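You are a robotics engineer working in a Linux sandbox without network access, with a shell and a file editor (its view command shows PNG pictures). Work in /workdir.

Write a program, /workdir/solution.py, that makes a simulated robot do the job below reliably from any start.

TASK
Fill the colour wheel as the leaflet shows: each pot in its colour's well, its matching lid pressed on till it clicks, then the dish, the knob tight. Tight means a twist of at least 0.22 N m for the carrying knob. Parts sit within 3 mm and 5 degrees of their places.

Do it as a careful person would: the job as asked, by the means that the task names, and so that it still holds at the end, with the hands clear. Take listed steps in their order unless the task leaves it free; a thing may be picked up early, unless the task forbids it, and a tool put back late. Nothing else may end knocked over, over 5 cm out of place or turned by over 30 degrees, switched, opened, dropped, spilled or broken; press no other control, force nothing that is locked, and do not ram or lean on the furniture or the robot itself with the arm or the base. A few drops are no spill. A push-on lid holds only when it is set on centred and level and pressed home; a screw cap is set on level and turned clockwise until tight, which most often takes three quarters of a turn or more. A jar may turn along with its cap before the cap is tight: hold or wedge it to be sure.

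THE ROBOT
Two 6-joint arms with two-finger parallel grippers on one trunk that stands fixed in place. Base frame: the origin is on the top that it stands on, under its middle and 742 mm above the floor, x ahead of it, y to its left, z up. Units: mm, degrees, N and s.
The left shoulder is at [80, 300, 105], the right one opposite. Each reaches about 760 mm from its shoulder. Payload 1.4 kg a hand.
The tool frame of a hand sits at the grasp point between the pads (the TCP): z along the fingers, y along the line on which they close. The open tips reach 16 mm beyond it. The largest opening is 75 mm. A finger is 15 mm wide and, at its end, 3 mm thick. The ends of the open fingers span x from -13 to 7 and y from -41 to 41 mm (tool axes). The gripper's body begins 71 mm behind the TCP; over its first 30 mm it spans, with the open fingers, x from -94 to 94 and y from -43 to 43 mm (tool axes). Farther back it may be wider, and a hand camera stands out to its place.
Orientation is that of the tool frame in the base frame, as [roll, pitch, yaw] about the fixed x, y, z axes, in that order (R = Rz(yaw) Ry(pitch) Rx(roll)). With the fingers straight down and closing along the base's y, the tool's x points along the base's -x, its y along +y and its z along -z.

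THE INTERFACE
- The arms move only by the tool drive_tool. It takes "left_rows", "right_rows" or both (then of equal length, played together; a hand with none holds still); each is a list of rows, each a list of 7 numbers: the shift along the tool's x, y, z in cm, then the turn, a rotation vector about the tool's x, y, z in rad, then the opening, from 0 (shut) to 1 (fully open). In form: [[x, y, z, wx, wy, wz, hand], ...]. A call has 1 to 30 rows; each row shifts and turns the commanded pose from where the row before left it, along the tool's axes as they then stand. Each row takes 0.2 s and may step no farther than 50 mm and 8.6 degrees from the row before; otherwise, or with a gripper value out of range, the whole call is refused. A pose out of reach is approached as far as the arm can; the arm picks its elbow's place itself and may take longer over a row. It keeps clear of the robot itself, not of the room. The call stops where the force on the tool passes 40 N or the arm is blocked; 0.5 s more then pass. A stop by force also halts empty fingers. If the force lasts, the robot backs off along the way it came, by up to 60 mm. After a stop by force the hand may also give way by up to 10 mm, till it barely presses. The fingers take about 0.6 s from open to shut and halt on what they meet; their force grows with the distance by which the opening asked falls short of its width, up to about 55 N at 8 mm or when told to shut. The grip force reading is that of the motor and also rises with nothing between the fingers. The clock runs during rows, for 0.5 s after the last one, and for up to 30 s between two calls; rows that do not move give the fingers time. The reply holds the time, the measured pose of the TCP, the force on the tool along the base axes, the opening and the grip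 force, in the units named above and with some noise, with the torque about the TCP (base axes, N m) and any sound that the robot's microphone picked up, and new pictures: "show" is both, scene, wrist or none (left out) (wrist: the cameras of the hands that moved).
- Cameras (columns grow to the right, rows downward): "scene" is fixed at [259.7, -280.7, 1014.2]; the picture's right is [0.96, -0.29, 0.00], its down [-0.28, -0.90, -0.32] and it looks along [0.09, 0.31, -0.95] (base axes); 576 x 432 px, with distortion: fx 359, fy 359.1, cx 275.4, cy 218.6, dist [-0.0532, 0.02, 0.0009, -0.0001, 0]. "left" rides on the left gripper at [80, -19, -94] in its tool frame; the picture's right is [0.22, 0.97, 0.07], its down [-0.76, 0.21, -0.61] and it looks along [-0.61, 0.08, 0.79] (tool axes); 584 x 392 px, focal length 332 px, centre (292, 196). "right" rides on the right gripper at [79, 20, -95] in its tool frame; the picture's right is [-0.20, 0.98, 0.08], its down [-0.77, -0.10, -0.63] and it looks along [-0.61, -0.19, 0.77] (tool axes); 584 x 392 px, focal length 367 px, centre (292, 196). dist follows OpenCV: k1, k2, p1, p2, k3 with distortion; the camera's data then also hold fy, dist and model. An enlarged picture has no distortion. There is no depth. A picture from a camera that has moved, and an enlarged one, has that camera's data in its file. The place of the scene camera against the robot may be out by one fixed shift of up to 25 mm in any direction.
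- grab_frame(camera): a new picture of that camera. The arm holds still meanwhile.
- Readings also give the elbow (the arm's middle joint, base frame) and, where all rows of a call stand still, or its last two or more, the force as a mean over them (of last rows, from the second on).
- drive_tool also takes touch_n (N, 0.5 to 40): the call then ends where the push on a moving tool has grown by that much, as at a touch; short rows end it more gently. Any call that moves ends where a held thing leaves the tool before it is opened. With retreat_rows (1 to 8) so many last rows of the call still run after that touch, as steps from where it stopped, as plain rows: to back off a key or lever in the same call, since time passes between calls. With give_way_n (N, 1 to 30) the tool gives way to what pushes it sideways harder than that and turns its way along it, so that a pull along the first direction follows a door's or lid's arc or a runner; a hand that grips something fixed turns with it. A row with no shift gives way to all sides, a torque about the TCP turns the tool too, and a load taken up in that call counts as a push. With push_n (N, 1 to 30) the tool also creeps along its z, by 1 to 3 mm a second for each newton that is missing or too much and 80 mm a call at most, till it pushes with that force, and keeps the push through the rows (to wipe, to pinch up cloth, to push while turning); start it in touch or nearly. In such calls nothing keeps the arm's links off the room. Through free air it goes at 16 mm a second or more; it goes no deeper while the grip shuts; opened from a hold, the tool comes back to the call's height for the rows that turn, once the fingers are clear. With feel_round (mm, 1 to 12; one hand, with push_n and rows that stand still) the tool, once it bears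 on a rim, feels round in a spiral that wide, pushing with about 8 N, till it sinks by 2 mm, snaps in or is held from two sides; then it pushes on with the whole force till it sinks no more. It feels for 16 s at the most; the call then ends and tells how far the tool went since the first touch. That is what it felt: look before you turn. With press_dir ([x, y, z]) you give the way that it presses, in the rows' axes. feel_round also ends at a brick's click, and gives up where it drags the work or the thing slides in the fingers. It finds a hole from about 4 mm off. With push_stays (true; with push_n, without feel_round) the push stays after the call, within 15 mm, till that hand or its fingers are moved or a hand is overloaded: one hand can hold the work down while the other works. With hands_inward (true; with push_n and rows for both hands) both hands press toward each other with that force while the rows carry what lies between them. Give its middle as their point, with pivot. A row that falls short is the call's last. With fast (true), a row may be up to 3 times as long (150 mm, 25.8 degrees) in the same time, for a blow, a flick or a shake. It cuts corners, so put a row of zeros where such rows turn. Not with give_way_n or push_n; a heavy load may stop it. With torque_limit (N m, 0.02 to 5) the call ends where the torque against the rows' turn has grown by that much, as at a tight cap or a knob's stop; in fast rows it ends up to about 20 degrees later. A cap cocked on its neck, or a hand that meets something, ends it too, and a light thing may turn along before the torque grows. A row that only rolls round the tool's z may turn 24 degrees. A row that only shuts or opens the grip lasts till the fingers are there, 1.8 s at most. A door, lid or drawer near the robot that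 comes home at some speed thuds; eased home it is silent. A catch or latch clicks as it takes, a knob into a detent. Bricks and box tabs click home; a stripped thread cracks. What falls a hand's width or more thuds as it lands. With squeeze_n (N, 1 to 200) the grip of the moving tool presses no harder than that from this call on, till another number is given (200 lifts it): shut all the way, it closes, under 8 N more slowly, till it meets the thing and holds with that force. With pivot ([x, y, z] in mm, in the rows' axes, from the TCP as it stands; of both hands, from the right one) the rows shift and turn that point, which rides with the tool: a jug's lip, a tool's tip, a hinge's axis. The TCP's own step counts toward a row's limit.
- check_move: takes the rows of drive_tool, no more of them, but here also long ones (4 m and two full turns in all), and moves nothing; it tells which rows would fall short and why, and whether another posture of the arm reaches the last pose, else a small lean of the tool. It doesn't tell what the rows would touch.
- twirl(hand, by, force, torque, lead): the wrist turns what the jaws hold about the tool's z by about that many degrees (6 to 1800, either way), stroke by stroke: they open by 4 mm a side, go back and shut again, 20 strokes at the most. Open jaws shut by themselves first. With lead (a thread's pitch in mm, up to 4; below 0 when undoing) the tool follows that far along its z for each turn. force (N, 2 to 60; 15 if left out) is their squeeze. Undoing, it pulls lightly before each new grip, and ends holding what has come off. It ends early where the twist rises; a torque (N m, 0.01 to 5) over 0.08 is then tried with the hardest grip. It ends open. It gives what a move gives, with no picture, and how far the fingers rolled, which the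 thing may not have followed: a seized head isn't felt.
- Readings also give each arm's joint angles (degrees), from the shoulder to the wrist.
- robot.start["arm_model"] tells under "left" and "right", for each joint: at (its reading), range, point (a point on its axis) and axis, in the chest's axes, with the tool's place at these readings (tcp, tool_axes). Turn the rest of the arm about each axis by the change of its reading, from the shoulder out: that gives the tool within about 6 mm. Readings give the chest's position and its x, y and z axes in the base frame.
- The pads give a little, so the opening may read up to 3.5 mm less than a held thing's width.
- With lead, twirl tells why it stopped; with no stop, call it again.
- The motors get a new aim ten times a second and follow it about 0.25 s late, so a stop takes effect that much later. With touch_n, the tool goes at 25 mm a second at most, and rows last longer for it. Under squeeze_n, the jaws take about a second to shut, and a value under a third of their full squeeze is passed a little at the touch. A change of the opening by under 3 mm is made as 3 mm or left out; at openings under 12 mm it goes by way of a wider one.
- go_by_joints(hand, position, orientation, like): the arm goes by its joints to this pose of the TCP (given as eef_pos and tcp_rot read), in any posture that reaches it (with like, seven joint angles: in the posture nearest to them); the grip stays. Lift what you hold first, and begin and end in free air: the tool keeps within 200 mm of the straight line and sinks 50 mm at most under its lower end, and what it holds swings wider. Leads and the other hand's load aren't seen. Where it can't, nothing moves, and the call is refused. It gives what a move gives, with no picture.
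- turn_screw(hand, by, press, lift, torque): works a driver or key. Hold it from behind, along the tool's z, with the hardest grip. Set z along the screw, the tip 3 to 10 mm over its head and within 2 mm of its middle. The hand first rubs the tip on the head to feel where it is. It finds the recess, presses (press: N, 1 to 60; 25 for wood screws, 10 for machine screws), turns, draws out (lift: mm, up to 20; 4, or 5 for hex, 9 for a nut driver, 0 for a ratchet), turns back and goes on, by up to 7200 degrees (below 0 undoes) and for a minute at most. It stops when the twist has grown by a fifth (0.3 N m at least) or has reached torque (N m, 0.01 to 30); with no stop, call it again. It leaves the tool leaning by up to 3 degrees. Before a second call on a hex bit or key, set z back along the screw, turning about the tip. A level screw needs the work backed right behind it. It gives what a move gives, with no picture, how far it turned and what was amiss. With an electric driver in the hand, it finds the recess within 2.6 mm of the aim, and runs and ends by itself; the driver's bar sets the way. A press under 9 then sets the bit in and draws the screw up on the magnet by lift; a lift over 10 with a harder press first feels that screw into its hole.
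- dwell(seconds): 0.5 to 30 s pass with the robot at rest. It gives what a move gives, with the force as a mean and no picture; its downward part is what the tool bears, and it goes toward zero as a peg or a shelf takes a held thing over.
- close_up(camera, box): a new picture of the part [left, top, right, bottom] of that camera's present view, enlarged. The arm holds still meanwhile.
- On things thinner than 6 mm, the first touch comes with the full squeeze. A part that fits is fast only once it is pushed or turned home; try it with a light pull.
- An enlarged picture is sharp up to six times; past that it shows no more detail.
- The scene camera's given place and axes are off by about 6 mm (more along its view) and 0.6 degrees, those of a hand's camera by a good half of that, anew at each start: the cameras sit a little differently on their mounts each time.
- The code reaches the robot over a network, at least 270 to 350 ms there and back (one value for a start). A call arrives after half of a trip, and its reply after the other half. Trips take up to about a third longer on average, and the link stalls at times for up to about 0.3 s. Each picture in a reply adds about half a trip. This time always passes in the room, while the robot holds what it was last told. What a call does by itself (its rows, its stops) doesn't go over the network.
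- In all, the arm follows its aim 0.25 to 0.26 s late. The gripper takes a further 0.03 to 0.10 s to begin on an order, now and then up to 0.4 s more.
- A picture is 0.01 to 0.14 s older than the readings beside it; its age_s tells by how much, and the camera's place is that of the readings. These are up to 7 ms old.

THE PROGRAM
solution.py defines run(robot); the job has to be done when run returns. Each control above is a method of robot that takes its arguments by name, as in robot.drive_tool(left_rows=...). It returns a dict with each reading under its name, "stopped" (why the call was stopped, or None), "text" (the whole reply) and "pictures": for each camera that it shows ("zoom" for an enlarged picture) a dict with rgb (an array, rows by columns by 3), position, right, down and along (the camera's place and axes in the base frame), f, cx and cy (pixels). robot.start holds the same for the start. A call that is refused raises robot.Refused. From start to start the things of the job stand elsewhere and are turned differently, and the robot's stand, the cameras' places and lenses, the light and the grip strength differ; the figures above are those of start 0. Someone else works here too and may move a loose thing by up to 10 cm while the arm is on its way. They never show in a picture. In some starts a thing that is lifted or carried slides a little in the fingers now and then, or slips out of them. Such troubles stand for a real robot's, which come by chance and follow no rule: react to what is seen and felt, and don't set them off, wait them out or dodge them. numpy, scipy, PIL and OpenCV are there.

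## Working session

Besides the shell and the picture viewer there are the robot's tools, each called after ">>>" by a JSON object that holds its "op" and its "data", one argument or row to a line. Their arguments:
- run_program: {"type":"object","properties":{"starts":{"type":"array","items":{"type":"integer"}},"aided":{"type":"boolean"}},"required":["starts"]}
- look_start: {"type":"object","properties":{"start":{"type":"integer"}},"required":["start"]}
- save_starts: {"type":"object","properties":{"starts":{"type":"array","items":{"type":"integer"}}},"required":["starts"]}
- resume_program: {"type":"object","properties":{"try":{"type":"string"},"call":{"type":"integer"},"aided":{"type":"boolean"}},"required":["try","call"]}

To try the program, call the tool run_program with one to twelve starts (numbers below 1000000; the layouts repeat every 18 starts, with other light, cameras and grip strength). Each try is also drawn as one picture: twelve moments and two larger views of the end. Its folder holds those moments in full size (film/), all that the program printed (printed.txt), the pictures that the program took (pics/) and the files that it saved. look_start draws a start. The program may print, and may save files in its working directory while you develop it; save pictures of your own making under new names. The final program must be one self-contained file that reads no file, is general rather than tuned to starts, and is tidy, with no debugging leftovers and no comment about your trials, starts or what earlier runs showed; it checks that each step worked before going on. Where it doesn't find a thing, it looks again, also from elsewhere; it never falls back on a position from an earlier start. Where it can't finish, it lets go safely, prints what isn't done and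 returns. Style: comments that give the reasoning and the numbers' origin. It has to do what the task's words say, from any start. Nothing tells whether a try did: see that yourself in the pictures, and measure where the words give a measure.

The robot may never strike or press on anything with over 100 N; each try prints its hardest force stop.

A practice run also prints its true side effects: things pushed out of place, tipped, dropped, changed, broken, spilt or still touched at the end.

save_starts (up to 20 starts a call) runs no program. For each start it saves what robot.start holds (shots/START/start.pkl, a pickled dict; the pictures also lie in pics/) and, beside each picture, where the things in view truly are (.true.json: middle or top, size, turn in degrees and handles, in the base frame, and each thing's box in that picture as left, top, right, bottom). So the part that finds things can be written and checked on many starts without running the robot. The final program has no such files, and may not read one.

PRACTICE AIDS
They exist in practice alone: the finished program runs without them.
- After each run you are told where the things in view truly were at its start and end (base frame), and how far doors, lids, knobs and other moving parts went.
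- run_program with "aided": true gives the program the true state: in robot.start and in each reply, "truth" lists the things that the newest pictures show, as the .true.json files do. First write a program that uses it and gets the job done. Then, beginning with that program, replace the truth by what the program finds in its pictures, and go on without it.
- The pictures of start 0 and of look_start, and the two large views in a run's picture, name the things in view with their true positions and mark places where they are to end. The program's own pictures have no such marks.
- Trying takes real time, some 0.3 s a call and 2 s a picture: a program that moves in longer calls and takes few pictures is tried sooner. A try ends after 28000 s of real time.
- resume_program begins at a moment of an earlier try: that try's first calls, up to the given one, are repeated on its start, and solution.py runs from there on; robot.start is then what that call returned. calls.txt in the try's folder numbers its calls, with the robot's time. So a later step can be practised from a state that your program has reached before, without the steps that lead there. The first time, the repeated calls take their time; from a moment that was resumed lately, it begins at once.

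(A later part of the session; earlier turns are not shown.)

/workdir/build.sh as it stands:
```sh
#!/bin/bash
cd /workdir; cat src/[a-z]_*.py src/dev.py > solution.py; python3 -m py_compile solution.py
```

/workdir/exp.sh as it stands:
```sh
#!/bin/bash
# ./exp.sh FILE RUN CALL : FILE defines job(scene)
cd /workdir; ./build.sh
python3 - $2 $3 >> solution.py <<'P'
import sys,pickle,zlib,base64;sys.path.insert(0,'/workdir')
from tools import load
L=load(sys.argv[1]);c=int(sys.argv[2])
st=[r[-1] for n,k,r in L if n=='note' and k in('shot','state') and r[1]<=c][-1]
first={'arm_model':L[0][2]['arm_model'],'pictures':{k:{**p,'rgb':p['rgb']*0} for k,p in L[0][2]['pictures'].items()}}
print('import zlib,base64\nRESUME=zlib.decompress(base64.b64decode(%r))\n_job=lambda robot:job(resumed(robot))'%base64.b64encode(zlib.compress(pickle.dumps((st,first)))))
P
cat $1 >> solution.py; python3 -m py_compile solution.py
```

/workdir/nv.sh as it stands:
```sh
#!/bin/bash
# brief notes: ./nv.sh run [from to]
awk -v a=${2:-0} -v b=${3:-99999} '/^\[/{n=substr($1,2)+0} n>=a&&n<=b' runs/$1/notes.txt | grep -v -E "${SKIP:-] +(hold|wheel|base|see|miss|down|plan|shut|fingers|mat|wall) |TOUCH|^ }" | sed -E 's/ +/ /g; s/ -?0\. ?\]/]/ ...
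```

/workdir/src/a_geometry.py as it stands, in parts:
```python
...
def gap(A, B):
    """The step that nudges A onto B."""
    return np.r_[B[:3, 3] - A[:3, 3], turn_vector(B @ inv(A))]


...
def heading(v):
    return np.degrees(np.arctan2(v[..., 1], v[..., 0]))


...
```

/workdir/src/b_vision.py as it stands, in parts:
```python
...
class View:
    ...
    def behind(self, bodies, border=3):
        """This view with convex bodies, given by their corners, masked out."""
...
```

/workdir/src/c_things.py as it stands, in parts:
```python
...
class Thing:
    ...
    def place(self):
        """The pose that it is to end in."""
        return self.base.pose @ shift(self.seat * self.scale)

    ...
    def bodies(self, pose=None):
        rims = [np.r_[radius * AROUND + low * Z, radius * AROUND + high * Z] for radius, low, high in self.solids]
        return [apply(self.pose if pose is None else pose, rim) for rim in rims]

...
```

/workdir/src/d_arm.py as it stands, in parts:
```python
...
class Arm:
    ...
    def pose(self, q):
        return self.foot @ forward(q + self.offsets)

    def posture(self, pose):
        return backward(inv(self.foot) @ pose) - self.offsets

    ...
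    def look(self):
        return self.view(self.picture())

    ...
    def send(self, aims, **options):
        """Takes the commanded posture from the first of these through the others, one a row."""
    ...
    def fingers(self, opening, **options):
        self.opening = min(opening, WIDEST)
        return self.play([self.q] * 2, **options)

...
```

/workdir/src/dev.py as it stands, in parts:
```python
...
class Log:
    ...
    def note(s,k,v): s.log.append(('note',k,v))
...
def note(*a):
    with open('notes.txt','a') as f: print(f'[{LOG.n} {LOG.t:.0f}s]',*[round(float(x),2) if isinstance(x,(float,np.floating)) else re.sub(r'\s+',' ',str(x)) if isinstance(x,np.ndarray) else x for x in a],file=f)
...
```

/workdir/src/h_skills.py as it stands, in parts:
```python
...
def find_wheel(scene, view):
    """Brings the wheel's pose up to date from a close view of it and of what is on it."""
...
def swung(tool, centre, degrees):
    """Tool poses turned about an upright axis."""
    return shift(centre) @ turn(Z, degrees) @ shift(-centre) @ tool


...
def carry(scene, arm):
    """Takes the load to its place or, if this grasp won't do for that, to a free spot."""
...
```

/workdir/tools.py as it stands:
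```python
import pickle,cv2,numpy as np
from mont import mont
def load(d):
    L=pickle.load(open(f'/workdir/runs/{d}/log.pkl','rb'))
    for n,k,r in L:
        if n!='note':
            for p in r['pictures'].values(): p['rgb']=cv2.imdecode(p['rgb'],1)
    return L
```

```bash
cd /workdir && cat src/h_skills.py src/i_job.py src/dev.py
```

```text
# ---------------------------------------------------------------------------
# Taking and putting. Each approach is corrected from a close look, so that only the
# last centimetres rest on the arm's readings.
# ---------------------------------------------------------------------------

ATTEMPTS = 20
TOUCH = 6.0  # N; the least push that stands out from the joints' friction


def level(pose):
    """The same place and heading, flat on the mat."""
    return shift(pose[:3, 3] * [1, 1, 0]) @ turn(Z, heading(pose[:3, 0]))


def measure_hold(scene, arm, picture):
    """Finds how the load sits in the hand. Between the pads it can slide and pitch, but little else.

    As a rule it has stayed put, and the picture only refines what is known.
    """
    view = scene.unblocked(arm.view(picture, past_fingers=False), arm.load, arm.held)
    view.pose = arm.camera
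    guess = shift(-arm.hold[1, 3] * Y) @ arm.hold
    fits = [fit(arm.load.outline, [view], guess, [0.7, 0.3, 0.7, 0.3, 0.4, 0.3], 3)]
    fits += [fit(arm.load.outline, [view], nudge(guess, np.r_[0, 0, 0, pitch * Y]), [4, 0.7, 4, 2, 8, 2], reach)
             for pitch, reach in ((0, 3), (0, 10), (-12, 8), (12, 8))]
    merits = [convincing(met, seen) - 0.1 * (k > 0) for k, (_, met, seen) in enumerate(fits)]
    hold = fits[np.argmax(merits)][0]
    note("   hold", gap(arm.hold, hold), np.argmax(merits), np.round(merits, 2).tolist())
    if max(merits) > 0.35 and view.sees(arm.load.bodies(hold)[0]).mean() > 0.6:
        arm.hold = hold
    shot("hold", view, [(arm.load, hold)])


def take(scene, thing):
    """Picks a thing up, and gives the arm that holds it."""
    poised = None
    for _ in range(7):
        if thing.pose is None:
            search(scene, thing)
        arm, tool, _ = plan_carry(scene, thing)
        away = gap(arm.tool, raised(tool, HOVER))
        if arm is poised and norm(away[:3]) < 20 and norm(away[3:]) < 12:
            break
        arm.opening = WIDEST
        travel(scene, arm, arm.posture(raised(tool, HOVER)))
        view = arm.look()
        scene.refresh(view)
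        shot("hover", view, [(t, t.pose) for t in scene.standing_about()])
        poised = arm if thing.pose is not None else None
    else:
        raise Trouble(f"the {thing.name} could not be made out")
    note(" take", thing.name, arm.side, arm.posture(tool).round(), "pitch", angle(tool[:3, 0], thing.pose[:3, 2]) - 90, "lean", angle(tool[:3, 1], thing.pose[:3, 2]) - 90)
    arm.opening = thing.width + 16 + abs(angle(tool[:3, 1], thing.pose[:3, 2]) - 90) / 4
    arm.line(raised(tool, 28), rest=1)
    if arm.line(raised(tool, 24), raised(tool, 1), pace=5, touch_n=TOUCH + 2)["stopped"] and arm.tool[2, 3] > tool[2, 3] + 4:
        raise Trouble(f"the fingers met something on the way down to the {thing.name}")
    note("   down", gap(tool, arm.tool))
    arm.settle(tool[:3, 3], 1.2)
    arm.fingers(0)
    note("   shut", arm.width, thing.width, gap(tool, arm.tool))
    if not -5 < arm.width - thing.width < 4:
        raise Trouble(f"the fingers missed the {thing.name}")
    arm.load, arm.hold = thing, inv(arm.tool) @ thing.pose
    thing.lose()
    arm.line(raised(arm.tool, HOVER))
    measure_hold(scene, arm, arm.picture())
    return arm


def find_wheel(scene, view):
    """Brings the wheel's pose up to date from a close view of it and of what is on it."""
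    scene.move_wheel(level(scene.wheel.pose))
    together = [scene.wheel] + [part for part in scene.parts if part.home]
    fits = [scene.measure_together(together, view, [15, 15, 4, 0.6, 0.6, 2], reach) for reach in (5, 10, 20)]
    pose, merit = max(fits, key=lambda result: result[1])
    note("   wheel", gap(scene.wheel.pose, pose), merit)
    if merit < SURE:
        shot("wheel", view, [(t, t.pose) for t in together[::-1]])
        raise Trouble("the wheel is not where it was")
    scene.move_wheel(pose)
    shot("wheel", view, [(t, t.pose) for t in together[::-1]])


def sight_load(scene, arm):
    """Measures the load and what it goes onto in one picture."""
    thing, picture = arm.load, arm.picture()
    measure_hold(scene, arm, picture)
    if thing is scene.dish and norm((arm.held - thing.place)[:2, 3]) < 50:
        return  # from here the dish hides the whole wheel
    view = arm.view(picture).behind(thing.bodies(arm.held))
    find_wheel(scene, view)
    # A pot has 1.4 mm of play in its well, and the dish 0.5 on the post.
    base = thing.base
    if base is scene.dish or (base is not scene.wheel and (arm.held - thing.place)[2, 3] > 25):
        pose, merit = scene.measure_together([base], view, [4, 4, 1, 0.6, 0.6, 1], 4)
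        note("   base", gap(base.place, pose), merit)
        shot("base", scene.unblocked(view, base, pose), [(base, pose)])
        if merit > 0.3:
            base.pose = pose


def misfit(arm, height=0.0):
    """The step that would bring the load level and centred, this high over its place."""
    goal = arm.load.place @ shift(height * Z)
    return np.r_[(goal - arm.held)[:3, 3], np.degrees(np.cross(arm.held[:3, 2], goal[:3, 2]))]


def sight_line(arm):
    """The direction from the camera to the load."""
    return unit((arm.held - arm.tool @ arm.camera)[:3, 3])


def seen_offset(ray, offset):
    """An offset slid along a line of sight until it lies abreast of the origin.

    A picture tells distance along that line only to about 3 mm, but what is across it to 0.5.
    """
    return offset - ray * (offset[:2] @ ray[:2]) / (ray[:2] @ ray[:2])


def let_go(arm, pose=None):
    """Opens the fingers a little and draws them off."""
    thing, pose = arm.load, arm.held if pose is None else pose
    thing.pose, arm.load = pose, None
    arm.fingers(thing.width + 10)
    top = raised(arm.tool, HOVER)
    arm.line(top)
    if norm(gap(arm.tool, top)[:3]) > 6:
        arm.line(top)
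    arm.fingers(WIDEST)


def set_down(arm, pose):
    """Lowers the load till it meets the mat."""
    arm.line(shift((pose - arm.held)[:3, 3] + 8 * Z) @ arm.tool)
    arm.line(shift(-20 * Z) @ arm.tool, pace=2, touch_n=TOUCH)
    let_go(arm)




def poise(scene, arm, attempt):
    """Brings the load level, just over its place.

    With each attempt the aim winds farther out, mostly along the line of sight, in which the camera errs most.
    """
    thing = arm.load
    entry = thing.ENTRY * thing.scale
    if norm(misfit(arm)[3:]) > 2.2 or norm(misfit(arm, entry)[:3]) > 18:
        arm.line(nudge(arm.held, misfit(arm, entry + 12)) @ inv(arm.hold), pace=5, rest=1, show="wrist")
        sight_load(scene, arm)
        note("  levelled", -misfit(arm, entry + 12))
    ahead = unit(sight_line(arm) * [1, 1, 0])
    along, across, _ = 0.85 * np.sqrt(max(attempt - 1, 0)) * spoke(137.5 * attempt)
    aim = along * ahead + across * np.cross(Z, ahead) * (1 if thing is scene.dish else 0.3)
    for height in (6, 5, 4):
        arm.shift_by(misfit(arm, entry + height)[:3] + aim, show="wrist")
        sight_load(scene, arm)
        if norm((misfit(arm)[:3] + aim)[:2]) < 1.1:
            break
    note("  poised", attempt, uvz(arm, entry), aim @ ahead)


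def insert(scene, arm):
    """Lowers the load into its place. Where it meets a rim, it is lifted, sighted anew and lowered again."""
    thing = arm.load
    sight_load(scene, arm)
    for attempt in range(ATTEMPTS):
        poise(scene, arm, attempt)
        arm.press(4, 5 + int(-misfit(arm)[2] / 3), show="wrist")
        sight_load(scene, arm)
        offset = -misfit(arm)[:3]
        note("  peck", uvz(arm), "seen", seen_offset(sight_line(arm), offset)[2], arm.force)
        if (offset + seen_offset(sight_line(arm), offset))[2] / 2 < 4.3 and norm(offset[:2]) < 6:
            return
        arm.line(shift(max(misfit(arm, thing.ENTRY + 13)[2], 10) * Z) @ arm.tool, pace=4, rest=1, show="wrist")
        sight_load(scene, arm)
    raise Trouble(f"the {thing.name} did not go in")


def sits(scene, thing, view):
    """Whether this view shows a thing in its place."""
    thing.pose = thing.place
    pose, merit = scene.measure_together([thing], view, [3, 3, 3, 3, 3, 1], 5)
    step = gap(thing.place, pose)
    note("  check", thing.name, step, merit, scene.off_colour(thing, scene.unblocked(view, thing, pose), pose))
    shot("check", scene.unblocked(view, thing, pose), [(thing, pose)])
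    return merit > 0.35 and norm(step[:3]) < 4 and norm(step[3:5]) < 5


def leave(scene, arm):
    """Lets go of the load in its place, and looks whether it stays there."""
    thing = arm.load
    let_go(arm, thing.place)
    view = arm.look()
    thing.home = True
    find_wheel(scene, view)
    if not sits(scene, thing, view):
        thing.lose()
        raise Trouble(f"the {thing.name} does not sit in its place")


def put_pot(scene, arm):
    insert(scene, arm)
    leave(scene, arm)


def put_lid(scene, arm):
    insert(scene, arm)
    if not arm.bear_down(30):
        raise Trouble(f"the {arm.load.name} did not click")
    leave(scene, arm)


def put_dish(scene, arm):
    """Over the wheel the dish blinds the camera, so the wheel is sighted from beside it first."""
    view = arm.view(arm.picture()).behind(scene.dish.bodies(arm.held))
    steps = np.concatenate([distance * AROUND[::2] for distance in (70, 95, 120)])
    postures = arm.posture(shift(steps) @ arm.tool)
    rim = apply(scene.wheel.pose, 100 * AROUND + 40 * Z)
    shown = np.array([view.sees(rim - step).mean() for step in steps])
    costs = norm(steps) / 100 + shortfall(shown, 0.5, 0.1) + shortfall(leeway(postures), 5, 1) + shortfall(scene.room(arm, postures), 20, 3)
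    note("  aside", steps[costs.argmin()], shown[costs.argmin()], costs.min())
    arm.line(shift(steps[costs.argmin()]) @ arm.tool, rest=1, show="wrist")
    sight_load(scene, arm)
    arm.line(nudge(arm.held, misfit(arm, Dish.ENTRY + 25)) @ inv(arm.hold), rest=1, show="wrist")
    insert(scene, arm)
    leave(scene, arm)


def swung(tool, centre, degrees):
    """Tool poses turned about an upright axis."""
    return shift(centre) @ turn(Z, degrees) @ shift(-centre) @ tool


def arc(scene, arm, centre, step):
    """Postures round the knob, by step degrees each, as far as the arm can go in one call."""
    postures = arm.posture(swung(arm.tool, centre, step * np.arange(1, 30)))
    free = (leeway(postures) > 4) & (postures[:, 2] > 48) & (scene.room(arm, postures, WIDEST, [scene.knob]) > 3)
    free[:3] = True
    return postures[:np.argmin(np.r_[free, False])]


def start_thread(scene, arm):
    """Sets the knob on its stud. It sinks by a mere 2 mm, so a small turn and a light pull tell whether it is on."""
    sight_load(scene, arm)
    for attempt in range(ATTEMPTS):
        poise(scene, arm, attempt)
        above = arm.tool
        arm.press(3, 8, swung(above, arm.held[:3, 3], -4 * np.arange(1, 8)), show="wrist")
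        sight_load(scene, arm)
        low = arm.tool[2, 3]
        note("  set on", uvz(arm), arm.force)
        arm.press(-4, 6, show="wrist")
        sight_load(scene, arm)
        note("  pulled", arm.tool[2, 3] - low, uvz(arm), arm.force)
        if arm.tool[2, 3] < low + 5:
            arm.press(1, 5)
            return
        arm.line(shift(6 * Z) @ above, rest=1, show="wrist")
        sight_load(scene, arm)
    raise Trouble("the knob did not catch its thread")


def put_knob(scene, arm):
    start_thread(scene, arm)
    screw(scene, arm)


def screw(scene, arm):
    knob = arm.load
    grasp = shift(knob.REST * Z) @ inv(arm.hold)
    for stroke in range(26):
        start = arm.tool
        reply = arm.play(arc(scene, arm, arm.held[:3, 3], -5), torque_limit=0.3, show="wrist")
        note("  stroke", stroke, gap(start, arm.tool)[5], arm.force, np.array(reply[arm.side + "_torque"]) * 10, arm.width)
        sight_load(scene, arm)
        note("  seen", -misfit(arm), heading(scene.wheel.pose[:3, 0]))
        if reply["stopped"]:
            scene.stops = getattr(scene, "stops", 0) + 1
            if scene.stops == 3:
                break
        grasp = shift(gap(start, arm.tool)[5] / 360 * 1.25 * Z) @ grasp
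        centre, arm.load = arm.held[:3, 3], None
        arm.fingers(WIDEST)
        back = arc(scene, arm, centre, 7.5)[:19]
        arm.play([*back, back[-1]], show="wrist")
        find_wheel(scene, arm.look().behind(knob.bodies(knob.place)))
        tool = knob.place @ grasp
        tool = knob.place @ turn(Z, heading(arm.tool[:3, 1]) - heading(tool[:3, 1])) @ grasp
        note("  back", len(back) * 7.5, gap(tool, arm.tool), arm.q)
        arm.line(tool, rest=1)
        arm.settle(tool[:3, 3], 2)
        arm.fingers(0)
        note("  again", gap(tool, arm.tool), arm.width)
        arm.load, arm.hold = knob, inv(arm.tool) @ tool @ inv(grasp)
    leave(scene, arm)


def carry(scene, arm):
    """Takes the load to its place or, if this grasp won't do for that, to a free spot."""
    thing = arm.load
    _, tool, pose = plan_carry(scene, thing, arm)
    final = np.allclose(pose, thing.place)
    note(" put", thing.name, "final" if final else pose[:3, 3], arm.posture(tool).round())
    travel(scene, arm, arm.posture(shift((max(HOVER, thing.ENTRY + 28) if final else HOVER) * Z) @ tool))
    if final:
        {Pot: put_pot, Lid: put_lid, Dish: put_dish, Knob: put_knob}[type(thing)](scene, arm)
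    else:
        set_down(arm, pose)



# ---------------------------------------------------------------------------
# The job.
# ---------------------------------------------------------------------------


def back_off(scene):
    """Raises a hand that is down among the things."""
    for arm in scene.arms:
        if scene.room(arm, arm.q[None])[0] < 20:
            if not arm.load:
                arm.fingers(max(arm.width + 8, 50))
            arm.shift_by(30 * Z, pace=6)


def bring_home(scene, thing):
    for _ in range(6):
        try:
            carry(scene, next((arm for arm in scene.arms if arm.load), None) or take(scene, thing))
        except Trouble as trouble:
            note("TROUBLE", trouble)
            back_off(scene)
        if thing.home:
            return
    raise Trouble(f"the {thing.name} is not in its place")


def run(robot):
    scene = Scene([Arm(robot, side) for side in ("left", "right")])
    scene.wheel.pose = np.eye(4)
    survey(scene)
    for thing in scene.pots[:6:2] + scene.lids[:6:2] + scene.parts[-2:]:
        bring_home(scene, thing)

import pickle, traceback, builtins, time, re, os
class Log:
    def __init__(s,robot): s.r=robot;s.start=robot.start;s.Refused=robot.Refused;s.log=[];s.n=0;s.t=0;s.add('start',{},robot.start)
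    def add(s,n,k,r):
        r=dict(r);r['pictures']={c:{**p,'rgb':cv2.imencode('.png',p['rgb'])[1]} for c,p in r.get('pictures',{}).items()};r['call']=s.n
        s.t=r.get('time_s',s.t)
        s.log.append((n,k,r))
    def __getattr__(s,n):
        if n.startswith('__'): raise AttributeError(n)
        def f(**k):
            if _S: snapshot('call',_S[-1],0)
            s.n+=1;r=getattr(s.r,n)(**k);s.add(n,k,r);return r
        return f
    def note(s,k,v): s.log.append(('note',k,v))
    def save(s): pickle.dump(s.log,open('log.pkl','wb'))
np.set_printoptions(precision=1,suppress=True,linewidth=200)
_job=run
def note(*a):
    with open('notes.txt','a') as f: print(f'[{LOG.n} {LOG.t:.0f}s]',*[round(float(x),2) if isinstance(x,(float,np.floating)) else re.sub(r'\s+',' ',str(x)) if isinstance(x,np.ndarray) else x for x in a],file=f)
def keep(k,v): LOG.note(k,v)
def tell(r):
    extra=[l for l in r['text'].split('\n') if l.strip() and not re.match(r'(time_s|left_|right_|chest|truth|\w+ joints allow)',l)]
    if extra: note('    >',re.sub(r'the force on the tool changed by as much as was asked; the commanded pose now lies on the row.s line, as far along as the tool got','TOUCH',' | '.join(extra))[:330])
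_S=[]
_init=Scene.__init__
def _i(s,arms): _init(s,arms);_S.append(s)
Scene.__init__=_i
def state(S):
    return dict(scene={k:v for k,v in S.__dict__.items() if k in('mat','mat_half','wall','stand')},
      arms=[{**{k:v for k,v in a.__dict__.items() if k not in('robot','load','pictures')},'load':a.load.name if a.load else None} for a in S.arms],
      things=[{k:v for k,v in t.__dict__.items() if k!='base'} for t in [S.wheel]+S.parts])
def snapshot(name,S,views): keep('state',(name,LOG.n,copy.deepcopy(state(S))))
def shot(name,view,items):
    keep('shot',(name,LOG.n,view.pose,np.packbits(view.clear>.5),[(t.name,T) for t,T in items],copy.deepcopy(state(_S[-1]))))
def resumed(robot):
    st,first=pickle.loads(RESUME);now=robot.start;robot.start={**first,**now,'pictures':first['pictures']};robot.log[0][2]['arm_model']=first['arm_model']
    robot.log[0][2]['pictures']={c:{**p,'rgb':cv2.imencode('.png',p['rgb'])[1]} for c,p in first['pictures'].items()}
    S=Scene([Arm(robot,h) for h in('left','right')]);S.__dict__.update(st['scene']);by={t.name:t for t in [S.wheel]+S.parts}
    for t,d in zip([S.wheel]+S.parts,st['things']): t.__dict__.update({k:v for k,v in d.items() if k!='seat' and not(k=='tint' and t is S.knob)})
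    for a,d in zip(S.arms,st['arms']): q=a.q;a.__dict__.update(d);a.load=by.get(d['load']);a.pictures={};note('resumed',a.q-q);a.q=q
    return S
def run(robot):
    global LOG
    LOG=Log(robot)
    try: _job(LOG)
    except Exception: note(traceback.format_exc());print('CRASH',traceback.format_exc()[-200:])
    finally: note('cpu',time.process_time());snapshot('end',_S[-1],0);LOG.save()
def zoom(arm,thing,pose):
    c=View(LOG.start['pictures'][arm.side],arm.tool@arm.camera,1).pixels(thing.middle(pose)).round().astype(int).tolist()
    if not isinstance(thing,Dish): arm.robot.close_up(camera=arm.side,box=[c[0]-110,max(c[1]-110,0),c[0]+110,c[1]+85]);keep('zoom',(LOG.n,arm.side,thing.name,pose))
def uvz(a,h=0):
    ahead=unit(sight_line(a)*[1,1,0]);B=np.array([ahead,np.cross(Z,ahead),Z]);m=-misfit(a,h);return np.r_[B@m[:3],(B@m[3:])[:2]]
```

```bash
cd /workdir && ls -t exp | head -8 && cat exp/p3.py && cat lib.py ed.py show.py && ls runs | tail -12 && ./nv.sh 027_start24 | tail -50
```

```text
p3.py
p1.py
p4.py
p2.py
e9.py
e8.py
e7.py
e6.py
def job(S):
    carry(S,S.arms[0])
import sys,glob,pickle,os,time;sys.path[:0]=['/workdir']
from tools import *
for _f in sorted(glob.glob('/workdir/src/[a-z]_*.py')): exec(compile(open(_f).read(),_f,'exec'))
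np.set_printoptions(precision=2,suppress=True,linewidth=190)
def note(*a): print(*[round(float(x),2) if isinstance(x,(float,np.floating)) else x for x in a])
def keep(*a): pass
def runof(s): return [d.split('/')[-1] for d in sorted(glob.glob(f'/workdir/runs/0[01][901]_start{s}'))][0]
def campose(p):
    U,_,V=np.linalg.svd(np.c_[p['right'],p['down'],p['along']]);T=shift(p['position']);T[:3,:3]=U@V;return T
def draw(view,items,k=2,crop=None):
    im=cv2.resize(np.clip(view.rgb*(.75+.25*view.clear[...,None]),0,255).astype('u1'),None,fx=k,fy=k,interpolation=cv2.INTER_CUBIC)
    for it in items:
        if isinstance(it,tuple):
            t,T=it;at,px,n,ok=view.find(t.outline(apply(inv(T),view.eye)),T,.8);P=apply(T,at);ok=ok&(norm(view.pixels(P)-px)<1)
        else: P=it;ok=[2]*len(P)
        for u,o in zip(view.pixels(P),ok): cv2.circle(im,tuple(int(x) for x in np.round(((u+.5)*k-.5)*4)),5,[(255,0,0),(0,255,0),(0,255,255)][int(o)],-1,cv2.LINE_AA,2)
    if crop is not None:
        u=(view.pixels(crop[0])*k).astype(int);r=crop[1];im=np.pad(im,((r,r),(r,r),(0,0)));u=np.clip(u,0,[im.shape[1]-2*r,im.shape[0]-2*r]);im=im[u[1]:u[1]+2*r,u[0]:u[0]+2*r]
    return np.ascontiguousarray(im)
def label(im,s): cv2.putText(im,s,(3,14),0,.5,(255,255,0),1,cv2.LINE_AA);return im
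def tell(r): pass
def shot(*a): pass
def snapshot(*a): pass
class _R: pass
def restore(L,st):
    rb=_R();rb.start=L[0][2];S=Scene([Arm(rb,h) for h in('left','right')]);S.__dict__.update(st['scene']);S.by={t.name:t for t in [S.wheel]+S.parts}
    for t,d in zip([S.wheel]+S.parts,st['things']): t.__dict__.update({k:v for k,v in copy.deepcopy(d).items() if k!='seat'})
    for a,d in zip(S.arms,st['arms']): a.__dict__.update(d);a.load=S.by.get(d['load'])
    return S
def shots(run,names=None,calls=None):
    """yields (name,call,scene,view,items,picture) of logged shot()s"""
    L=load(run);pics={r['call']:list(r['pictures'].items())[0] for n,k,r in L[1:] if n!='note' and r['pictures']}
    for n,k,r in L:
        if n=='note' and k=='shot':
            name,call,pose,clear,items,st=r
            if (names and name not in names) or (calls and call not in calls): continue
            S=restore(L,st);side,p=pics[max(c for c in pics if c<=call)];a=S.arms[side=='right'];v=View(p,pose,a.balance);v.arm=a;v.clear=np.unpackbits(clear)[:v.clear.size].reshape(v.clear.shape).astype('f4')
            yield name,call,S,v,[(S.by[t],T) for t,T in items],p
def survey_views(run,which='survey'):
    L=load(run);name,call,st=[r for n,k,r in L if n=='note' and k=='state' and r[0]==which][0];S=restore(L,st);V=[]
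    for n,k,r in L[1:]:
        if n!='note' and r['pictures'] and r['call']<=call:
            side,p=list(r['pictures'].items())[0];a=S.arms[side=='right'];a.read(r);V.append(a.view(p))
    for a in S.arms: a.q=PARKED
    return S,V
def planimg(S,V,h=0,step=1.5):
    P=plan_grid(np.arange(-330,330,step),np.arange(-520,520,step),h);tot=0;c=1e-9
    for v in V:
        px=v.pixels(P);w=(sample(v.clear,px)*np.cos(np.radians(angle(v.eye-P,Z)))**14)[...,None];tot=tot+w*sample(v.rgb,px);c=c+w
    im=np.clip(tot/c,0,255).astype('u1');f=lambda p:(int((p[1]+520)/step),int((p[0]+330)/step))
    cv2.polylines(im,[np.array([f(p) for p in apply(S.mat,np.c_[S.mat_half*[[1,1],[1,-1],[-1,-1],[-1,1]],[0]*4])])],True,(0,255,255));cv2.line(im,*[f(p) for p in apply(S.mat,[[-300,S.wall,0],[300,S.wall,0]])],(255,0,0))
    im=np.ascontiguousarray(im[::-1,::-1])
    for t in S.standing_about():
        u=f(t.middle());u=(im.shape[1]-u[0],im.shape[0]-u[1]);cv2.putText(im,t.name[:3]+t.name[-3:][0]+' %.2f %d'%(getattr(t,'merit',0),angle(t.pose[:3,2],Z)),u,0,.35,(255,255,0),1,cv2.LINE_AA)
    return im
def at(run,call):
    L=load(run);return restore(L,[r[-1] for n,k,r in L if n=='note' and k in('shot','state') and r[1]<=call][-1])
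def sub(f,a,b):
    import glob;f=glob.glob(f'/workdir/src/{f}*.py')[0] if len(f)<4 else f
    s=open(f).read();assert s.count(a)==1,(f,a,s.count(a));open(f,'w').write(s.replace(a,b))
def redef(f,name,new):
    """replace a top-level function or a method by name"""
    import glob,ast;f=glob.glob(f'/workdir/src/{f}*.py')[0];s=open(f).read();t=ast.parse(s)
    for part in name.split('.'): t=[n for n in t.body if getattr(n,'name',0)==part][0]
    L=s.split('\n');L[min([t.lineno]+[d.lineno for d in t.decorator_list])-1:t.end_lineno]=new.strip('\n').split('\n') if new else [];open(f,'w').write('\n'.join(L))
# ./py show.py run names(comma|all) calls(a-b,c|all) [zoom crop cols]
from lib import *
run,names,calls=sys.argv[1:4];k,crop,cols=[float(x) for x in sys.argv[4:7]] or (1,0,3)
calls=None if calls=='all' else [c for r in calls.split(',') for c in range(int(r.split('-')[0]),int(r.split('-')[-1])+1)]
o=[label(draw(v,it,k,(it[-1][0].middle(it[-1][1]),int(crop)) if crop else None),f'{c} {n}') for n,c,S,v,it,p in shots(run,None if names=='all' else names.split(','),calls)]
mont(o[:30],'tmp/a.png',int(cols))
022_start10
022_start24
023_start10
024_start10
025_start10
026_start24
027_start24
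028_start24
029_start24
030_start10
031_start10
032_start10
[29 860s] stroke 116 -112.44 [ 2. 1.1 6.2 0.3 -0.] [-2.7 2.9 0.1] [-0.3 -0.3 0.8] 35.3
[29 860s] truth []
[29 860s] seen [ 1.3 0.6 5. 0.1 -0.7]
[31 868s] back [ 3.3 -1.5 -0.5 -0.8 -0.4]
[34 873s] again [-0.5 -0.4 0.2 -0.2 0.1 0.3] 35.3
[35 880s] stroke 116 -112.23 [ 1.8 1.1 6.1 -0.1 0.1] [-2.3 2.2 -1. ] [-0.5 1.4 0.8] 35.3
[35 880s] truth []
[35 880s] seen [ 1.2 0.6 4.7 -0.1 -0.7]
[37 888s] back [ 1.1 -4.8 0.7 -1.9 -0.7]
[39 892s] again [-1.1 -0.3 -0.3 0.1 0.2 0.5] 34.7
[40 898s] stroke 116 -111.98 [ 1.4 0.6 6. -0.2 0.] [0.9 0. 1.8] [4. 5.6 0.6] 34.4
[40 898s] truth []
[40 898s] seen [ 1.2 0.7 4.5 -0.3 -0.6]
[42 907s] back [ 1.7 -1.7 -1.1 -0.6 -0.4]
[44 910s] again [-0.5 -0.9 0.3 -0.2 0.1 0.2] 34.7
[45 917s] stroke 116 -111.98 [ 1.5 0.2 5.6 -0.1 -0.1] [-1.8 -0.3 2.9] [5.1 4. 1.1] 34.7
[45 917s] truth []
[45 917s] seen [ 1.1 0.4 3.8 -0.4 -0.7]
[47 926s] back [ 2.1 -3.6 -1.8 -1.6 -0.2]
[49 929s] again [ 0.1 -0.2 0.7 0. -0. 0.1] 35.3
[50 936s] stroke 116 -112.19 [ 1.2 1. 6. -0. 0.1] [2.4 0. 5.2] [1.7 3.3 0.7] 35.3
[50 936s] truth []
[50 936s] seen [ 1.3 0.8 3.8 -0.1 -0.8]
[52 945s] back [-2.2 1. -0.9 0.7 0.4]
[55 950s] again [-0.3 -0.1 0.2 0.4 0.1 0.5] 35.3
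[56 957s] stroke 116 -112.17 [ 1.4 0.9 6.2 0.7 0.5] [-1.8 2.6 1. ] [1.6 2.7 0.7] 35.3
[56 957s] truth []
[56 957s] seen [ 1.4 1.4 3.7 0.2 -0.5]
[58 966s] back [ 3.9 -1.8 0.6 -0.7 -0.6]
[60 969s] again [-1.1 -0.1 -0.6 0.1 0.4 0.3] 34.7
[61 975s] stroke 116 -111.87 [ 1.7 1.3 6.2 -0.2 0.] [-1.5 2.2 0.3] [-0.1 0.4 0.4] 34.4
[61 975s] truth []
[61 975s] seen [ 1.6 1.3 3.5 -0.2 -0.9]
[63 985s] back [-0.8 2. -0.9 0.6 0.1]
[65 988s] again [-0.6 -1. -0.5 0.2 0.3 0.3] 34.7
[66 995s] stroke 116 -112.02 [ 2.4 0.9 5.9 -0.1 -0.2] [ 2.5 -3.3 4. ] [6. 5.1 0.5] 34.7
[66 995s] truth []
[66 995s] seen [ 1.6 1.4 3.2 -0.1 -1.]
[68 1005s] back [-0.3 3.5 -1.7 0.9 0.6]
[71 1009s] again [-0.3 -0.2 0.4 0.1 0.2 0.4] 35.3
[72 1016s] stroke 116 -112.14 [ 2. 0.7 5.9 0.5 -0.3] [-1.6 2.6 -0.8] [0.1 1.3 0.9] 35.3
[72 1016s] truth []
[72 1016s] seen [ 1.8 2. 3.2 0.3 -0.8]
[74 1024s] back [ 3.1 -0.8 -0.1 -0.6 -0.6]
[76 1028s] again [-0.5 -0.3 0.3 -0.4 -0.1 0.2] 35.3
[80 1034s] check knob [-3.6 0.7 4.3 0.3 -4.6 -0.1] 0.49 0
[80 1034s] Traceback (most recent call last):
<run_path>.Trouble: the knob does not sit in its place

[80 1034s] cpu 4.84
```

```bash
cd /workdir && cat > exp/p5.py <<'E'
def job(S):
    a=S.arms[0];a.fingers(0,squeeze_n=200)
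    carry(S,a)
E
./exp.sh exp/p5.py 021_start24 292
```

```text
(no output)
```

>>> {"op": "resume_program", "data": {
  "try": "021_start24",
  "call": 292
}}

```text
start 24: the program ran to its end; ended at 1024 s after 98 calls; force stops 0; side effects: the hand isn't clear of cw knob; picture: runs/033_start24/film.png
truly, at the start (base frame, mm): red paint pot middle [315.0, 363.0, 23.0], turned -23.0 degrees; orange paint pot middle [234.0, 160.0, 23.0], turned 65.0 degrees; yellow paint pot middle [466.0, -81.0, 23.0], turned 89.0 degrees; green paint pot middle [337.0, 231.0, 23.0], turned 42.0 degrees; teal paint pot middle [314.0, 160.0, 23.0], turned -59.0 degrees; blue paint pot middle [470.0, 324.0, 23.0], turned -85.0 degrees; purple paint pot middle [130.0, 87.0, 11.0], turned -173.0 degrees; pink paint pot middle [239.0, 301.0, 23.0], turned 69.0 degrees; mixing dish middle [436.0, -284.0, 16.0], turned -147.0 degrees; red pot lid middle [178.0, -23.0, 11.0], turned -89.0 degrees; orange pot lid middle [170.0, -374.0, 8.0], turned 147.0 degrees; yellow pot lid middle [271.0, -337.0, 11.0], turned -101.0 degrees; green pot lid middle [350.0, -153.0, 11.0], turned 56.0 degrees; teal pot lid middle [269.0, -197.0, 11.0], turned 177.0 degrees; blue pot lid middle [239.0, -143.0, 11.0], turned -65.0 degrees; purple pot lid middle [185.0, -254.0, 11.0], turned -150.0 degrees
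truly, at the end (base frame, mm): red paint pot middle [420.0, 9.0, 39.0], turned -62.0 degrees; orange paint pot middle [233.0, 160.0, 23.0], turned 65.0 degrees; yellow paint pot middle [338.0, -72.0, 39.0], turned 95.0 degrees; green paint pot middle [337.0, 231.0, 23.0], turned 42.0 degrees; teal paint pot middle [256.0, 10.0, 39.0], turned -88.0 degrees; blue paint pot middle [470.0, 324.0, 23.0], turned -85.0 degrees; purple paint pot middle [130.0, 87.0, 11.0], turned -173.0 degrees; pink paint pot middle [239.0, 301.0, 23.0], turned 69.0 degrees; mixing dish middle [338.0, 11.0, 85.0], turned -95.0 degrees; red pot lid middle [420.0, 9.0, 58.0], turned -51.0 degrees; orange pot lid middle [169.0, -375.0, 8.0], turned 146.0 degrees; yellow pot lid middle [338.0, -72.0, 58.0], turned -47.0 degrees; green pot lid middle [350.0, -153.0, 11.0], turned 56.0 degrees; teal pot lid middle [256.0, 10.0, 58.0], turned -157.0 degrees; blue pot lid middle [239.0, -143.0, 11.0], turned -65.0 degrees; purple pot lid middle [185.0, -254.0, 11.0], turned -150.0 degrees
CRASH ine 1584, in screw
    arm.line(tool, rest=1)
    ~~~~~~~~^^^^^^^^^^^^^^
  File "solution.py", line 679, in line
    raise Trouble("a pose is out of reach")
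<run_path>.Trouble: a pose is out of reach
```

```bash
cd /workdir && ./nv.sh 033_start24 | head -100
```

```text
[0 738s] resumed [-0. -0. 0. -0. 0.]
[0 738s] resumed [-0.1 0.1 -0.3 0.1 0.1]
[1 740s] put knob final [-48. 23. 77. 62. 2. -2.]
[4 747s] levelled [-1.7 0.9 -3.2 1.7 0.2]
[6 751s] poised 0 [-0.5 0.7 3.7 1.3 1.9] 0.0
[7 755s] set on [ 1.1 -0.9 9.5 1.3 1.6] [-3. 3.1 0.2]
[8 757s] pulled 9.45 [ 0.1 -1. 18.9 1.4 1.6] [-2.9 2.8 -2.1]
[10 762s] levelled [ 1. 1.6 -1.3 0.9 -0.6]
[13 767s] poised 1 [ 1.7 -2. 2. 1. 1. ] 0.0
[14 772s] set on [ 3.6 -3. 9.8 1. 0.9] [-3.8 3.1 -1.9]
[15 774s] pulled 9.53 [ 3.6 -3. 19.3 1.1 1. ] [-2.8 2.7 -2. ]
[18 781s] poised 2 [-0.2 -1. 6. 0.9 1.7] 0.07
[19 785s] set on [-2.3 0.1 7.6 0.8 1.2] [-2.4 4.7 2. ]
[20 787s] pulled 1.43 [-2.8 0.1 7.9 0.6 1.6] [-4.2 3.6 -4.8]
[22 792s] stroke 0 -48.74 [-1.9 0.6 -1.9] [4. 3.7 0.5] 35.0
[22 792s] seen [ 2.1 2.2 7.4 0.3 -1.3] -0.14
[24 799s] back 142.5 [ 3.7 1.7 2.5 -0.3 1.5] [-47.3 25.8 69.5 74.2 14.2 60.4]
[27 803s] again [ 0.3 -1.4 1.1 -0.2 -0.4 0.7] 35.3
[28 810s] stroke 1 -139.31 [-2.5 2.] [-0.2 -0.8 1.2] 35.3
[28 810s] seen [ 1.1 1.7 6.5 0.4 -0.3] 0.26
[30 817s] back 142.5 [ 7.1 6.2 2.5 -0.3 -0.9] [-47.5 23.9 72.4 72.1 16.2 62.9]
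[32 820s] again [ 0.8 -0.9 0.2 -0.1 -0.3 0.4] 35.3
[33 827s] stroke 2 -143.98 [-3. 2.6 0.5] [ 0. -0.8 0.9] 35.0
[33 827s] seen [ 1.1 1.2 6. 0.2 -0.4] -0.1
[35 834s] back 142.5 [ 6.3 0.8 0.7 -1. -1.3] [-47.9 23.5 73.7 69.9 15.7 61. ]
[37 837s] again [ 0.2 -1.2 -0.3 -0. 0.1 0.5] 34.7
[38 843s] stroke 3 -143.93 [-0.3 1.8 0.1] [3.5 5.5 1.1] 34.7
[38 843s] seen [ 1.5 1.6 5.9 0.1 -0.5] -0.39
[40 850s] back 142.5 [ 5.5 1.3 0.6 -0.4 -0.6] [-48. 24. 73. 70.4 15.4 58.4]
[42 853s] again [-0.5 -1.1 -0.2 0.1 0.1 0.4] 35.0
[43 860s] stroke 4 -138.71 [-0.9 -0.3 -0.6] [5. 4.5 0.8] 35.0
[43 860s] seen [ 1.4 1.6 5.1 0.4 -0.6] -0.05
[45 866s] back 142.5 [ 4.9 0.5 0.6 0.1 -0.5] [-48.2 24.8 71.9 71.8 16. 61.1]
[48 871s] again [ 0.1 -0.8 -0.5 0.1 -0.2 0.5] 35.3
[49 878s] stroke 5 -144.74 [-2.9 3.8 -0.9] [-0.4 -0.4 0.7] 35.3
[49 878s] seen [ 1.6 1.7 5. 0.2 -0.5] -0.19
[51 885s] back 142.5 [ 2.8 3.4 2.1 -0.4 0.7] [-47.7 24.1 72.6 71.4 14.4 58. ]
[54 890s] again [ 1.9 0.2 1.2 0.1 -0.2 0.5] 35.0
[55 896s] stroke 6 -138.74 [-2.9 4.6 0.3] [-0.2 -0.3 0.5] 35.0
[55 896s] seen [ 1.7 1.9 4.5 0.4 -0.8] -0.17
[57 903s] back 142.5 [ 7.4 2.3 1.7 0. -0.6] [-47.7 24.7 71.9 71.5 15.9 60.4]
[59 906s] again [ 0.9 -1.1 0.2 0.1 -0.2 0.6] 34.4
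[60 913s] stroke 7 -144.17 [-3.1 2.6] [-1.1 -0.8 0.6] 34.4
[60 913s] seen [-0.2 -2.5 -0.7 -0. -0.2] -0.27
[62 919s] back 142.5 [ 1.8 -2.5 -0.1 -0.4 -0.9] [-48.9 23.9 73.7 69.8 15.8 59.1]
[64 922s] again [ 0.3 -0.7 -0.2 0.3 -0.1 0.7] 35.0
[65 929s] stroke 8 -143.76 [-0.9 1. -0.9] [5.4 4.4 1.2] 35.0
[65 929s] seen [ 0.7 -0.6 -0.6 0.1 -0.6] -0.22
[67 936s] back 142.5 [ 3.5 -1.4 0.7 -0.2 -0.6] [-48.6 24.1 73.3 69.6 15.3 56.2]
[69 939s] again [ 0.2 -0.7 -0.6 0. 0.1 0.9] 35.3
[70 945s] stroke 9 -143.9 [-0.7 1.5 0.9] [3.8 4.7 0.5] 35.3
[70 945s] seen [ 0.5 -0.6 1.2 -0.1 -0.7] -0.56
[72 952s] back 142.5 [ 2.7 -1.6 1.2 -0.2 -0.6] [-48.7 23.8 73.8 68.9 15. 53.8]
[75 957s] again [ 0.4 -1. 0.2 -0.1 -0.3 0.6] 35.0
[76 963s] stroke 10 -138.99 [ 4.6 -3.6 3.4] [4.7 4.8 0.5] 34.7
[76 963s] seen [ 0.4 -1. 0.5 -0.2 -0.6] -0.26
[78 970s] back 142.5 [ 6.3 -3. 1.4 -0.9 -1.4] [-48.5 23.8 74. 68.2 15.4 56.2]
[80 973s] again [ 0.2 -0.8 0.4 -0. -0.2 0.5] 34.7
[81 980s] stroke 11 -138.59 [-0.2 0. 0.4] [7.4 5.9 0.5] 34.7
[81 980s] seen [ 0.6 -0.3 0.5 -0.2 -0.5] -0.38
[83 986s] back 142.5 [ 2.9 -0.6 0.3 -0.5 -0.8] [-48.6 23.6 74.4 69.2 15.6 58.8]
[85 989s] again [ 0.8 -0.8 -0. 0.1 -0.1 0.4] 35.3
[86 996s] stroke 12 -143.95 [-3.4 4.2 0.5] [-2.3 -2.6 1.1] 35.3
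[86 996s] seen [ 0.8 -0.2 0.2 -0.3 -0.5] -0.71
[88 1003s] back 142.5 [-0.5 0.7 0.8 0. 0.1] [-48.7 23.9 74. 69.9 15. 56.3]
[90 1007s] again [-0. -0.7 0. -0. 0.1 0.6] 35.3
[91 1010s] > the torque grew by the amount asked
[91 1010s] stroke 13 -61.52 [1.6 0.3 0.4] [-0.9 1. -4.3] 35.3
[91 1010s] seen [-0.4 -0.1 0.2 0.1 -0.5] -0.21
[93 1016s] back 90.0 [ 1.1 0.5 1.6 -0.6 -1.2] [-48.8 27.2 68.8 80. 18.4 89.8]
[95 1019s] again [ 0.8 0.2 -0.2 -0.1 -0.6 0.3] 35.3
[96 1020s] > the torque grew by the amount asked
[96 1020s] stroke 14 -3.43 [-2. 5.1 -0.5] [-2.9 -2.1 -5.1] 35.3
[96 1020s] seen [ 0.2 -0.6 -0.4 0.7 0.1] 0.23
[98 1024s] back 22.5 [ 2.1 0.4 -1.2 -0.4 -0.9] [-48.7 30. 65.4 87.1 17.4 112.8]
[98 1024s] Traceback (most recent call last):
<run_path>.Trouble: a pose is out of reach

[98 1024s] cpu 9.2
```

```bash
cd /workdir && cat > tmp/s40.py <<'E'
from lib import *
L=load(sys.argv[1])
for n,k,r in L[1:]:
    if n!='note' and r['call'] in [int(x) for x in sys.argv[2:]]:
        print(r['call'],n,{a:(len(b) if 'rows' in a else b) for a,b in k.items()});print(r['text'][:900]);print()
E
./py tmp/s40.py 033_start24 90 91 92 95 96 97 | grep -v -E "^(right|chest)"
```

```text
90 drive_tool {'left_rows': 2}
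time_s: 1006.6
left_eef_pos: [333.9, -0.8, 127.4]
left_tcp_rot: [-177.8, 19.1, -169.8]
left_ft_force: [3.0, -2.8, 6.8]
left_mean force: [0.66, -0.31, 2.2]
left_torque: [0.28, 0.23, -0.04]
left_width: 35.3
left_grip_force: 52.7
left_joint angles: [48.7, 24.2, 0.0, 73.8, 70.0, 105.1, 57.0]
left_elbow: [145.0, 203.9, 346.0]
left joints allow a turn about the tool's z of: [180.0, -60.0]

91 drive_tool {'left_rows': 29, 'torque_limit': 0.3, 'show': 'wrist'}
time_s: 1010.2
left_eef_pos: [333.8, 0.8, 127.7]
left_tcp_rot: [178.8, 19.6, 127.8]
left_ft_force: [1.6, 0.3, 0.4]
left_torque: [-0.09, 0.1, -0.43]
left_width: 35.3
left_grip_force: 53.1
left_joint angles: [47.8, 21.0, 0.0, 78.8, 60.5, 89.7, -4.1]
left_elbow: [136.9, 214.9, 352.0]
left joints allow a turn about the tool's z of: [120.0, -120.0]
stopped in row 14 (left hand): the torque grew by the amount asked; the commanded pose is now the measured one

92 drive_tool {'left_rows': 2}
time_s: 1012.0
left_eef_pos: [333.1, 0.7, 127.6]
left_tcp_rot: [179.5, 19.6, 130.6]
left_ft_force: [2.4, -1.4, 0.9]
left_mean force: [1.96, -1.39, 0.99]
left_torque: [0.0, 0.04, -0.05]
left_width: 75.0
left_grip_force: 0.2
left_joint angles: [47.8, 20.9, 0.0, 78.9, 60.5, 89.9, -1.6]
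left_elbow: [136.9, 214.9, 352.0]
left joints allow a turn about the tool's z of: [120.0, -120.0]

95 drive_tool {'left_rows': 2}
time_s: 1018.9
left_eef_pos: [336.1, 0.0, 126.5]
left_tcp_rot: [-176.7, 18.3, -137.7]
left_ft_force: [2.6, -3.8, 4.0]
left_mean force: [0.86, -0.73, 3.26]
left_torque: [0.13, 0.07, -0.06]
left_width: 35.3
left_grip_force: 52.6
left_joint angles: [48.8, 28.1, 0.0, 68.0, 80.9, 108.3, 90.1]
left_elbow: [155.0, 191.2, 337.9]
left joints allow a turn about the tool's z of: [60.0, -20.0]

96 drive_tool {'left_rows': 29, 'torque_limit': 0.3, 'show': 'wrist'}
time_s: 1020.2
left_eef_pos: [336.0, -0.4, 126.6]
left_tcp_rot: [-177.0, 18.5, -141.2]
left_ft_force: [-2.0, 5.1, -0.5]
left_torque: [-0.29, -0.21, -0.51]
left_width: 35.3
left_grip_force: 53.4
left_joint angles: [48.9, 27.9, 0.0, 68.3, 79.8, 108.3, 86.6]
left_elbow: [154.0, 192.0, 337.9]
left joints allow a turn about the tool's z of: [210.0, -20.0]
stopped in row 3 (left hand): the torque grew by the amount asked; the commanded pose is now the measured one

97 drive_tool {'left_rows': 2}
time_s: 1022.4
left_eef_pos: [336.5, -0.4, 126.9]
left_tcp_rot: [-176.7, 18.3, -138.6]
left_ft_force: [0.2, 0.5, 0.4]
left_mean force: [-2.04, 3.19, -2.12]
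left_torque: [0.0, -0.01, -0.05]
left_width: 75.0
left_grip_force: 0.1
left_joint angles: [48.9, 28.1, 0.0, 67.8, 80.7, 108.3, 89.2]
left_elbow: [155.1, 191.0, 337.9]
left joints allow a turn about the tool's z of: [210.0, -20.0]
```

View /workdir/runs/033_start24/film.png

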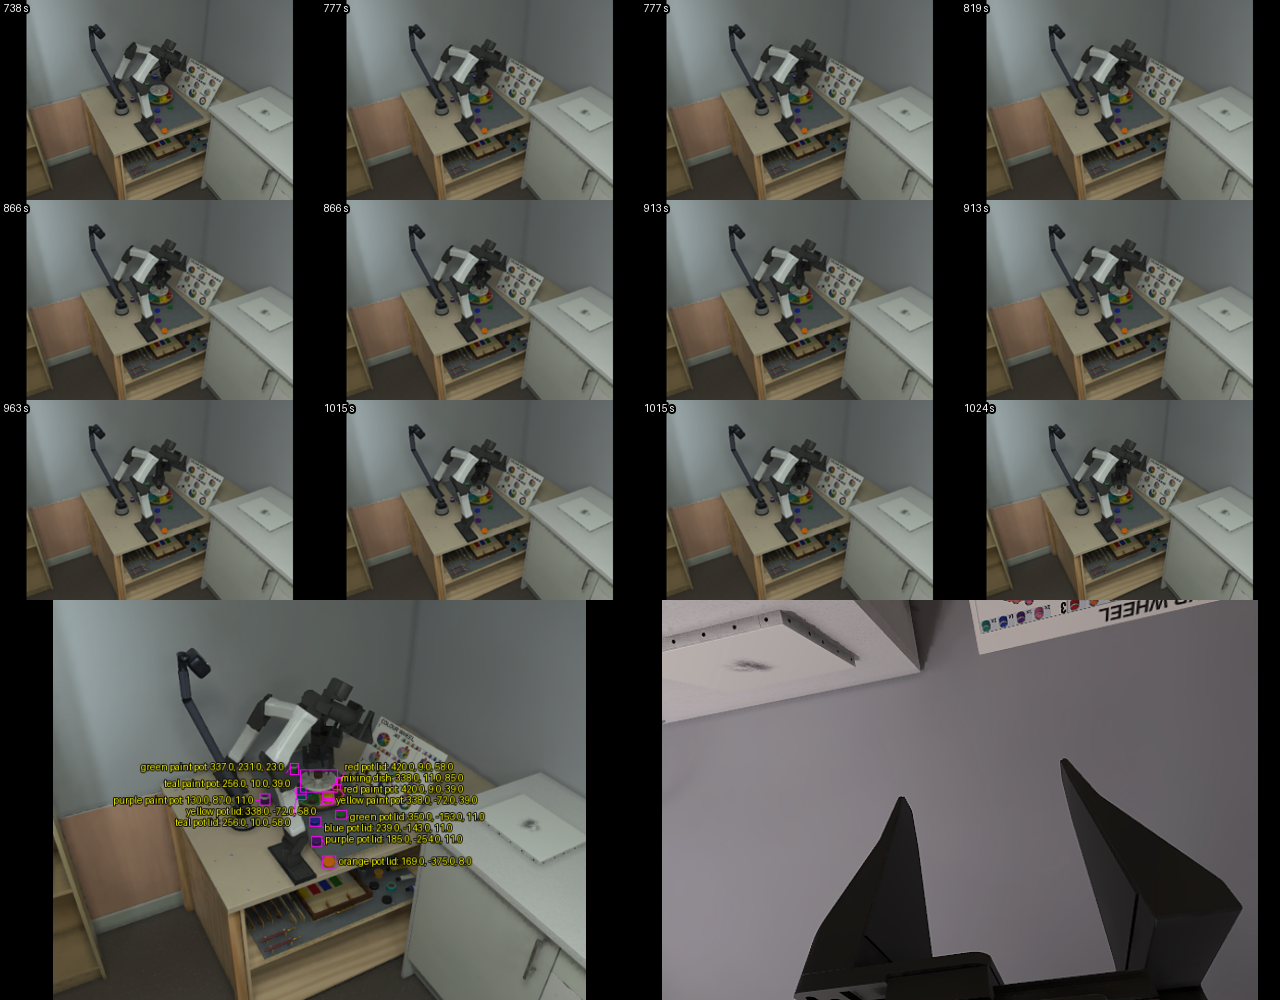

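```bash
cd /workdir && tail -12 runs/033_start24/calls.txt | cut -c1-150; cat > exp/p6.py <<'E'
def job(S):
    a=S.arms[0];knob=S.knob
    centre=knob.place[:3,3]
    start=a.tool
    def rep(tag,r):
        note(tag,gap(start,a.tool)[5],a.force,np.array(r['left_torque'])*10)
        find_wheel(S,a.look().behind(knob.bodies(knob.place)));note('     heading',heading(S.wheel.pose[:3,0]))
    aims=a.posture(swung(start,centre,-np.arange(0,100,.5)))+a.lag
    r=a.send(aims[0:81:8],show='wrist');rep('-40',r)
    k=80
    while k<140:
        r=a.send(aims[[k,k+2,k+4,k+4,k+4]],show='wrist');k+=4;rep(-k/2,r)
        if r['left_torque'][2]>.75:break
    for j in range(4):
        r=a.send(aims[[k,k-2,k-4,k-4,k-4]],show='wrist');k-=4;rep(-k/2,r)
E
./exp.sh exp/p6.py 033_start24 90
```

```text
379 998.5 s drive_tool
380 1003.4 s drive_tool
381 1004.9 s drive_tool
382 1006.6 s drive_tool
383 1010.2 s drive_tool
384 1012.0 s drive_tool
385 1015.5 s drive_tool
386 1017.0 s drive_tool
387 1018.9 s drive_tool
388 1020.2 s drive_tool
389 1022.4 s drive_tool
390 1024.1 s drive_tool
```

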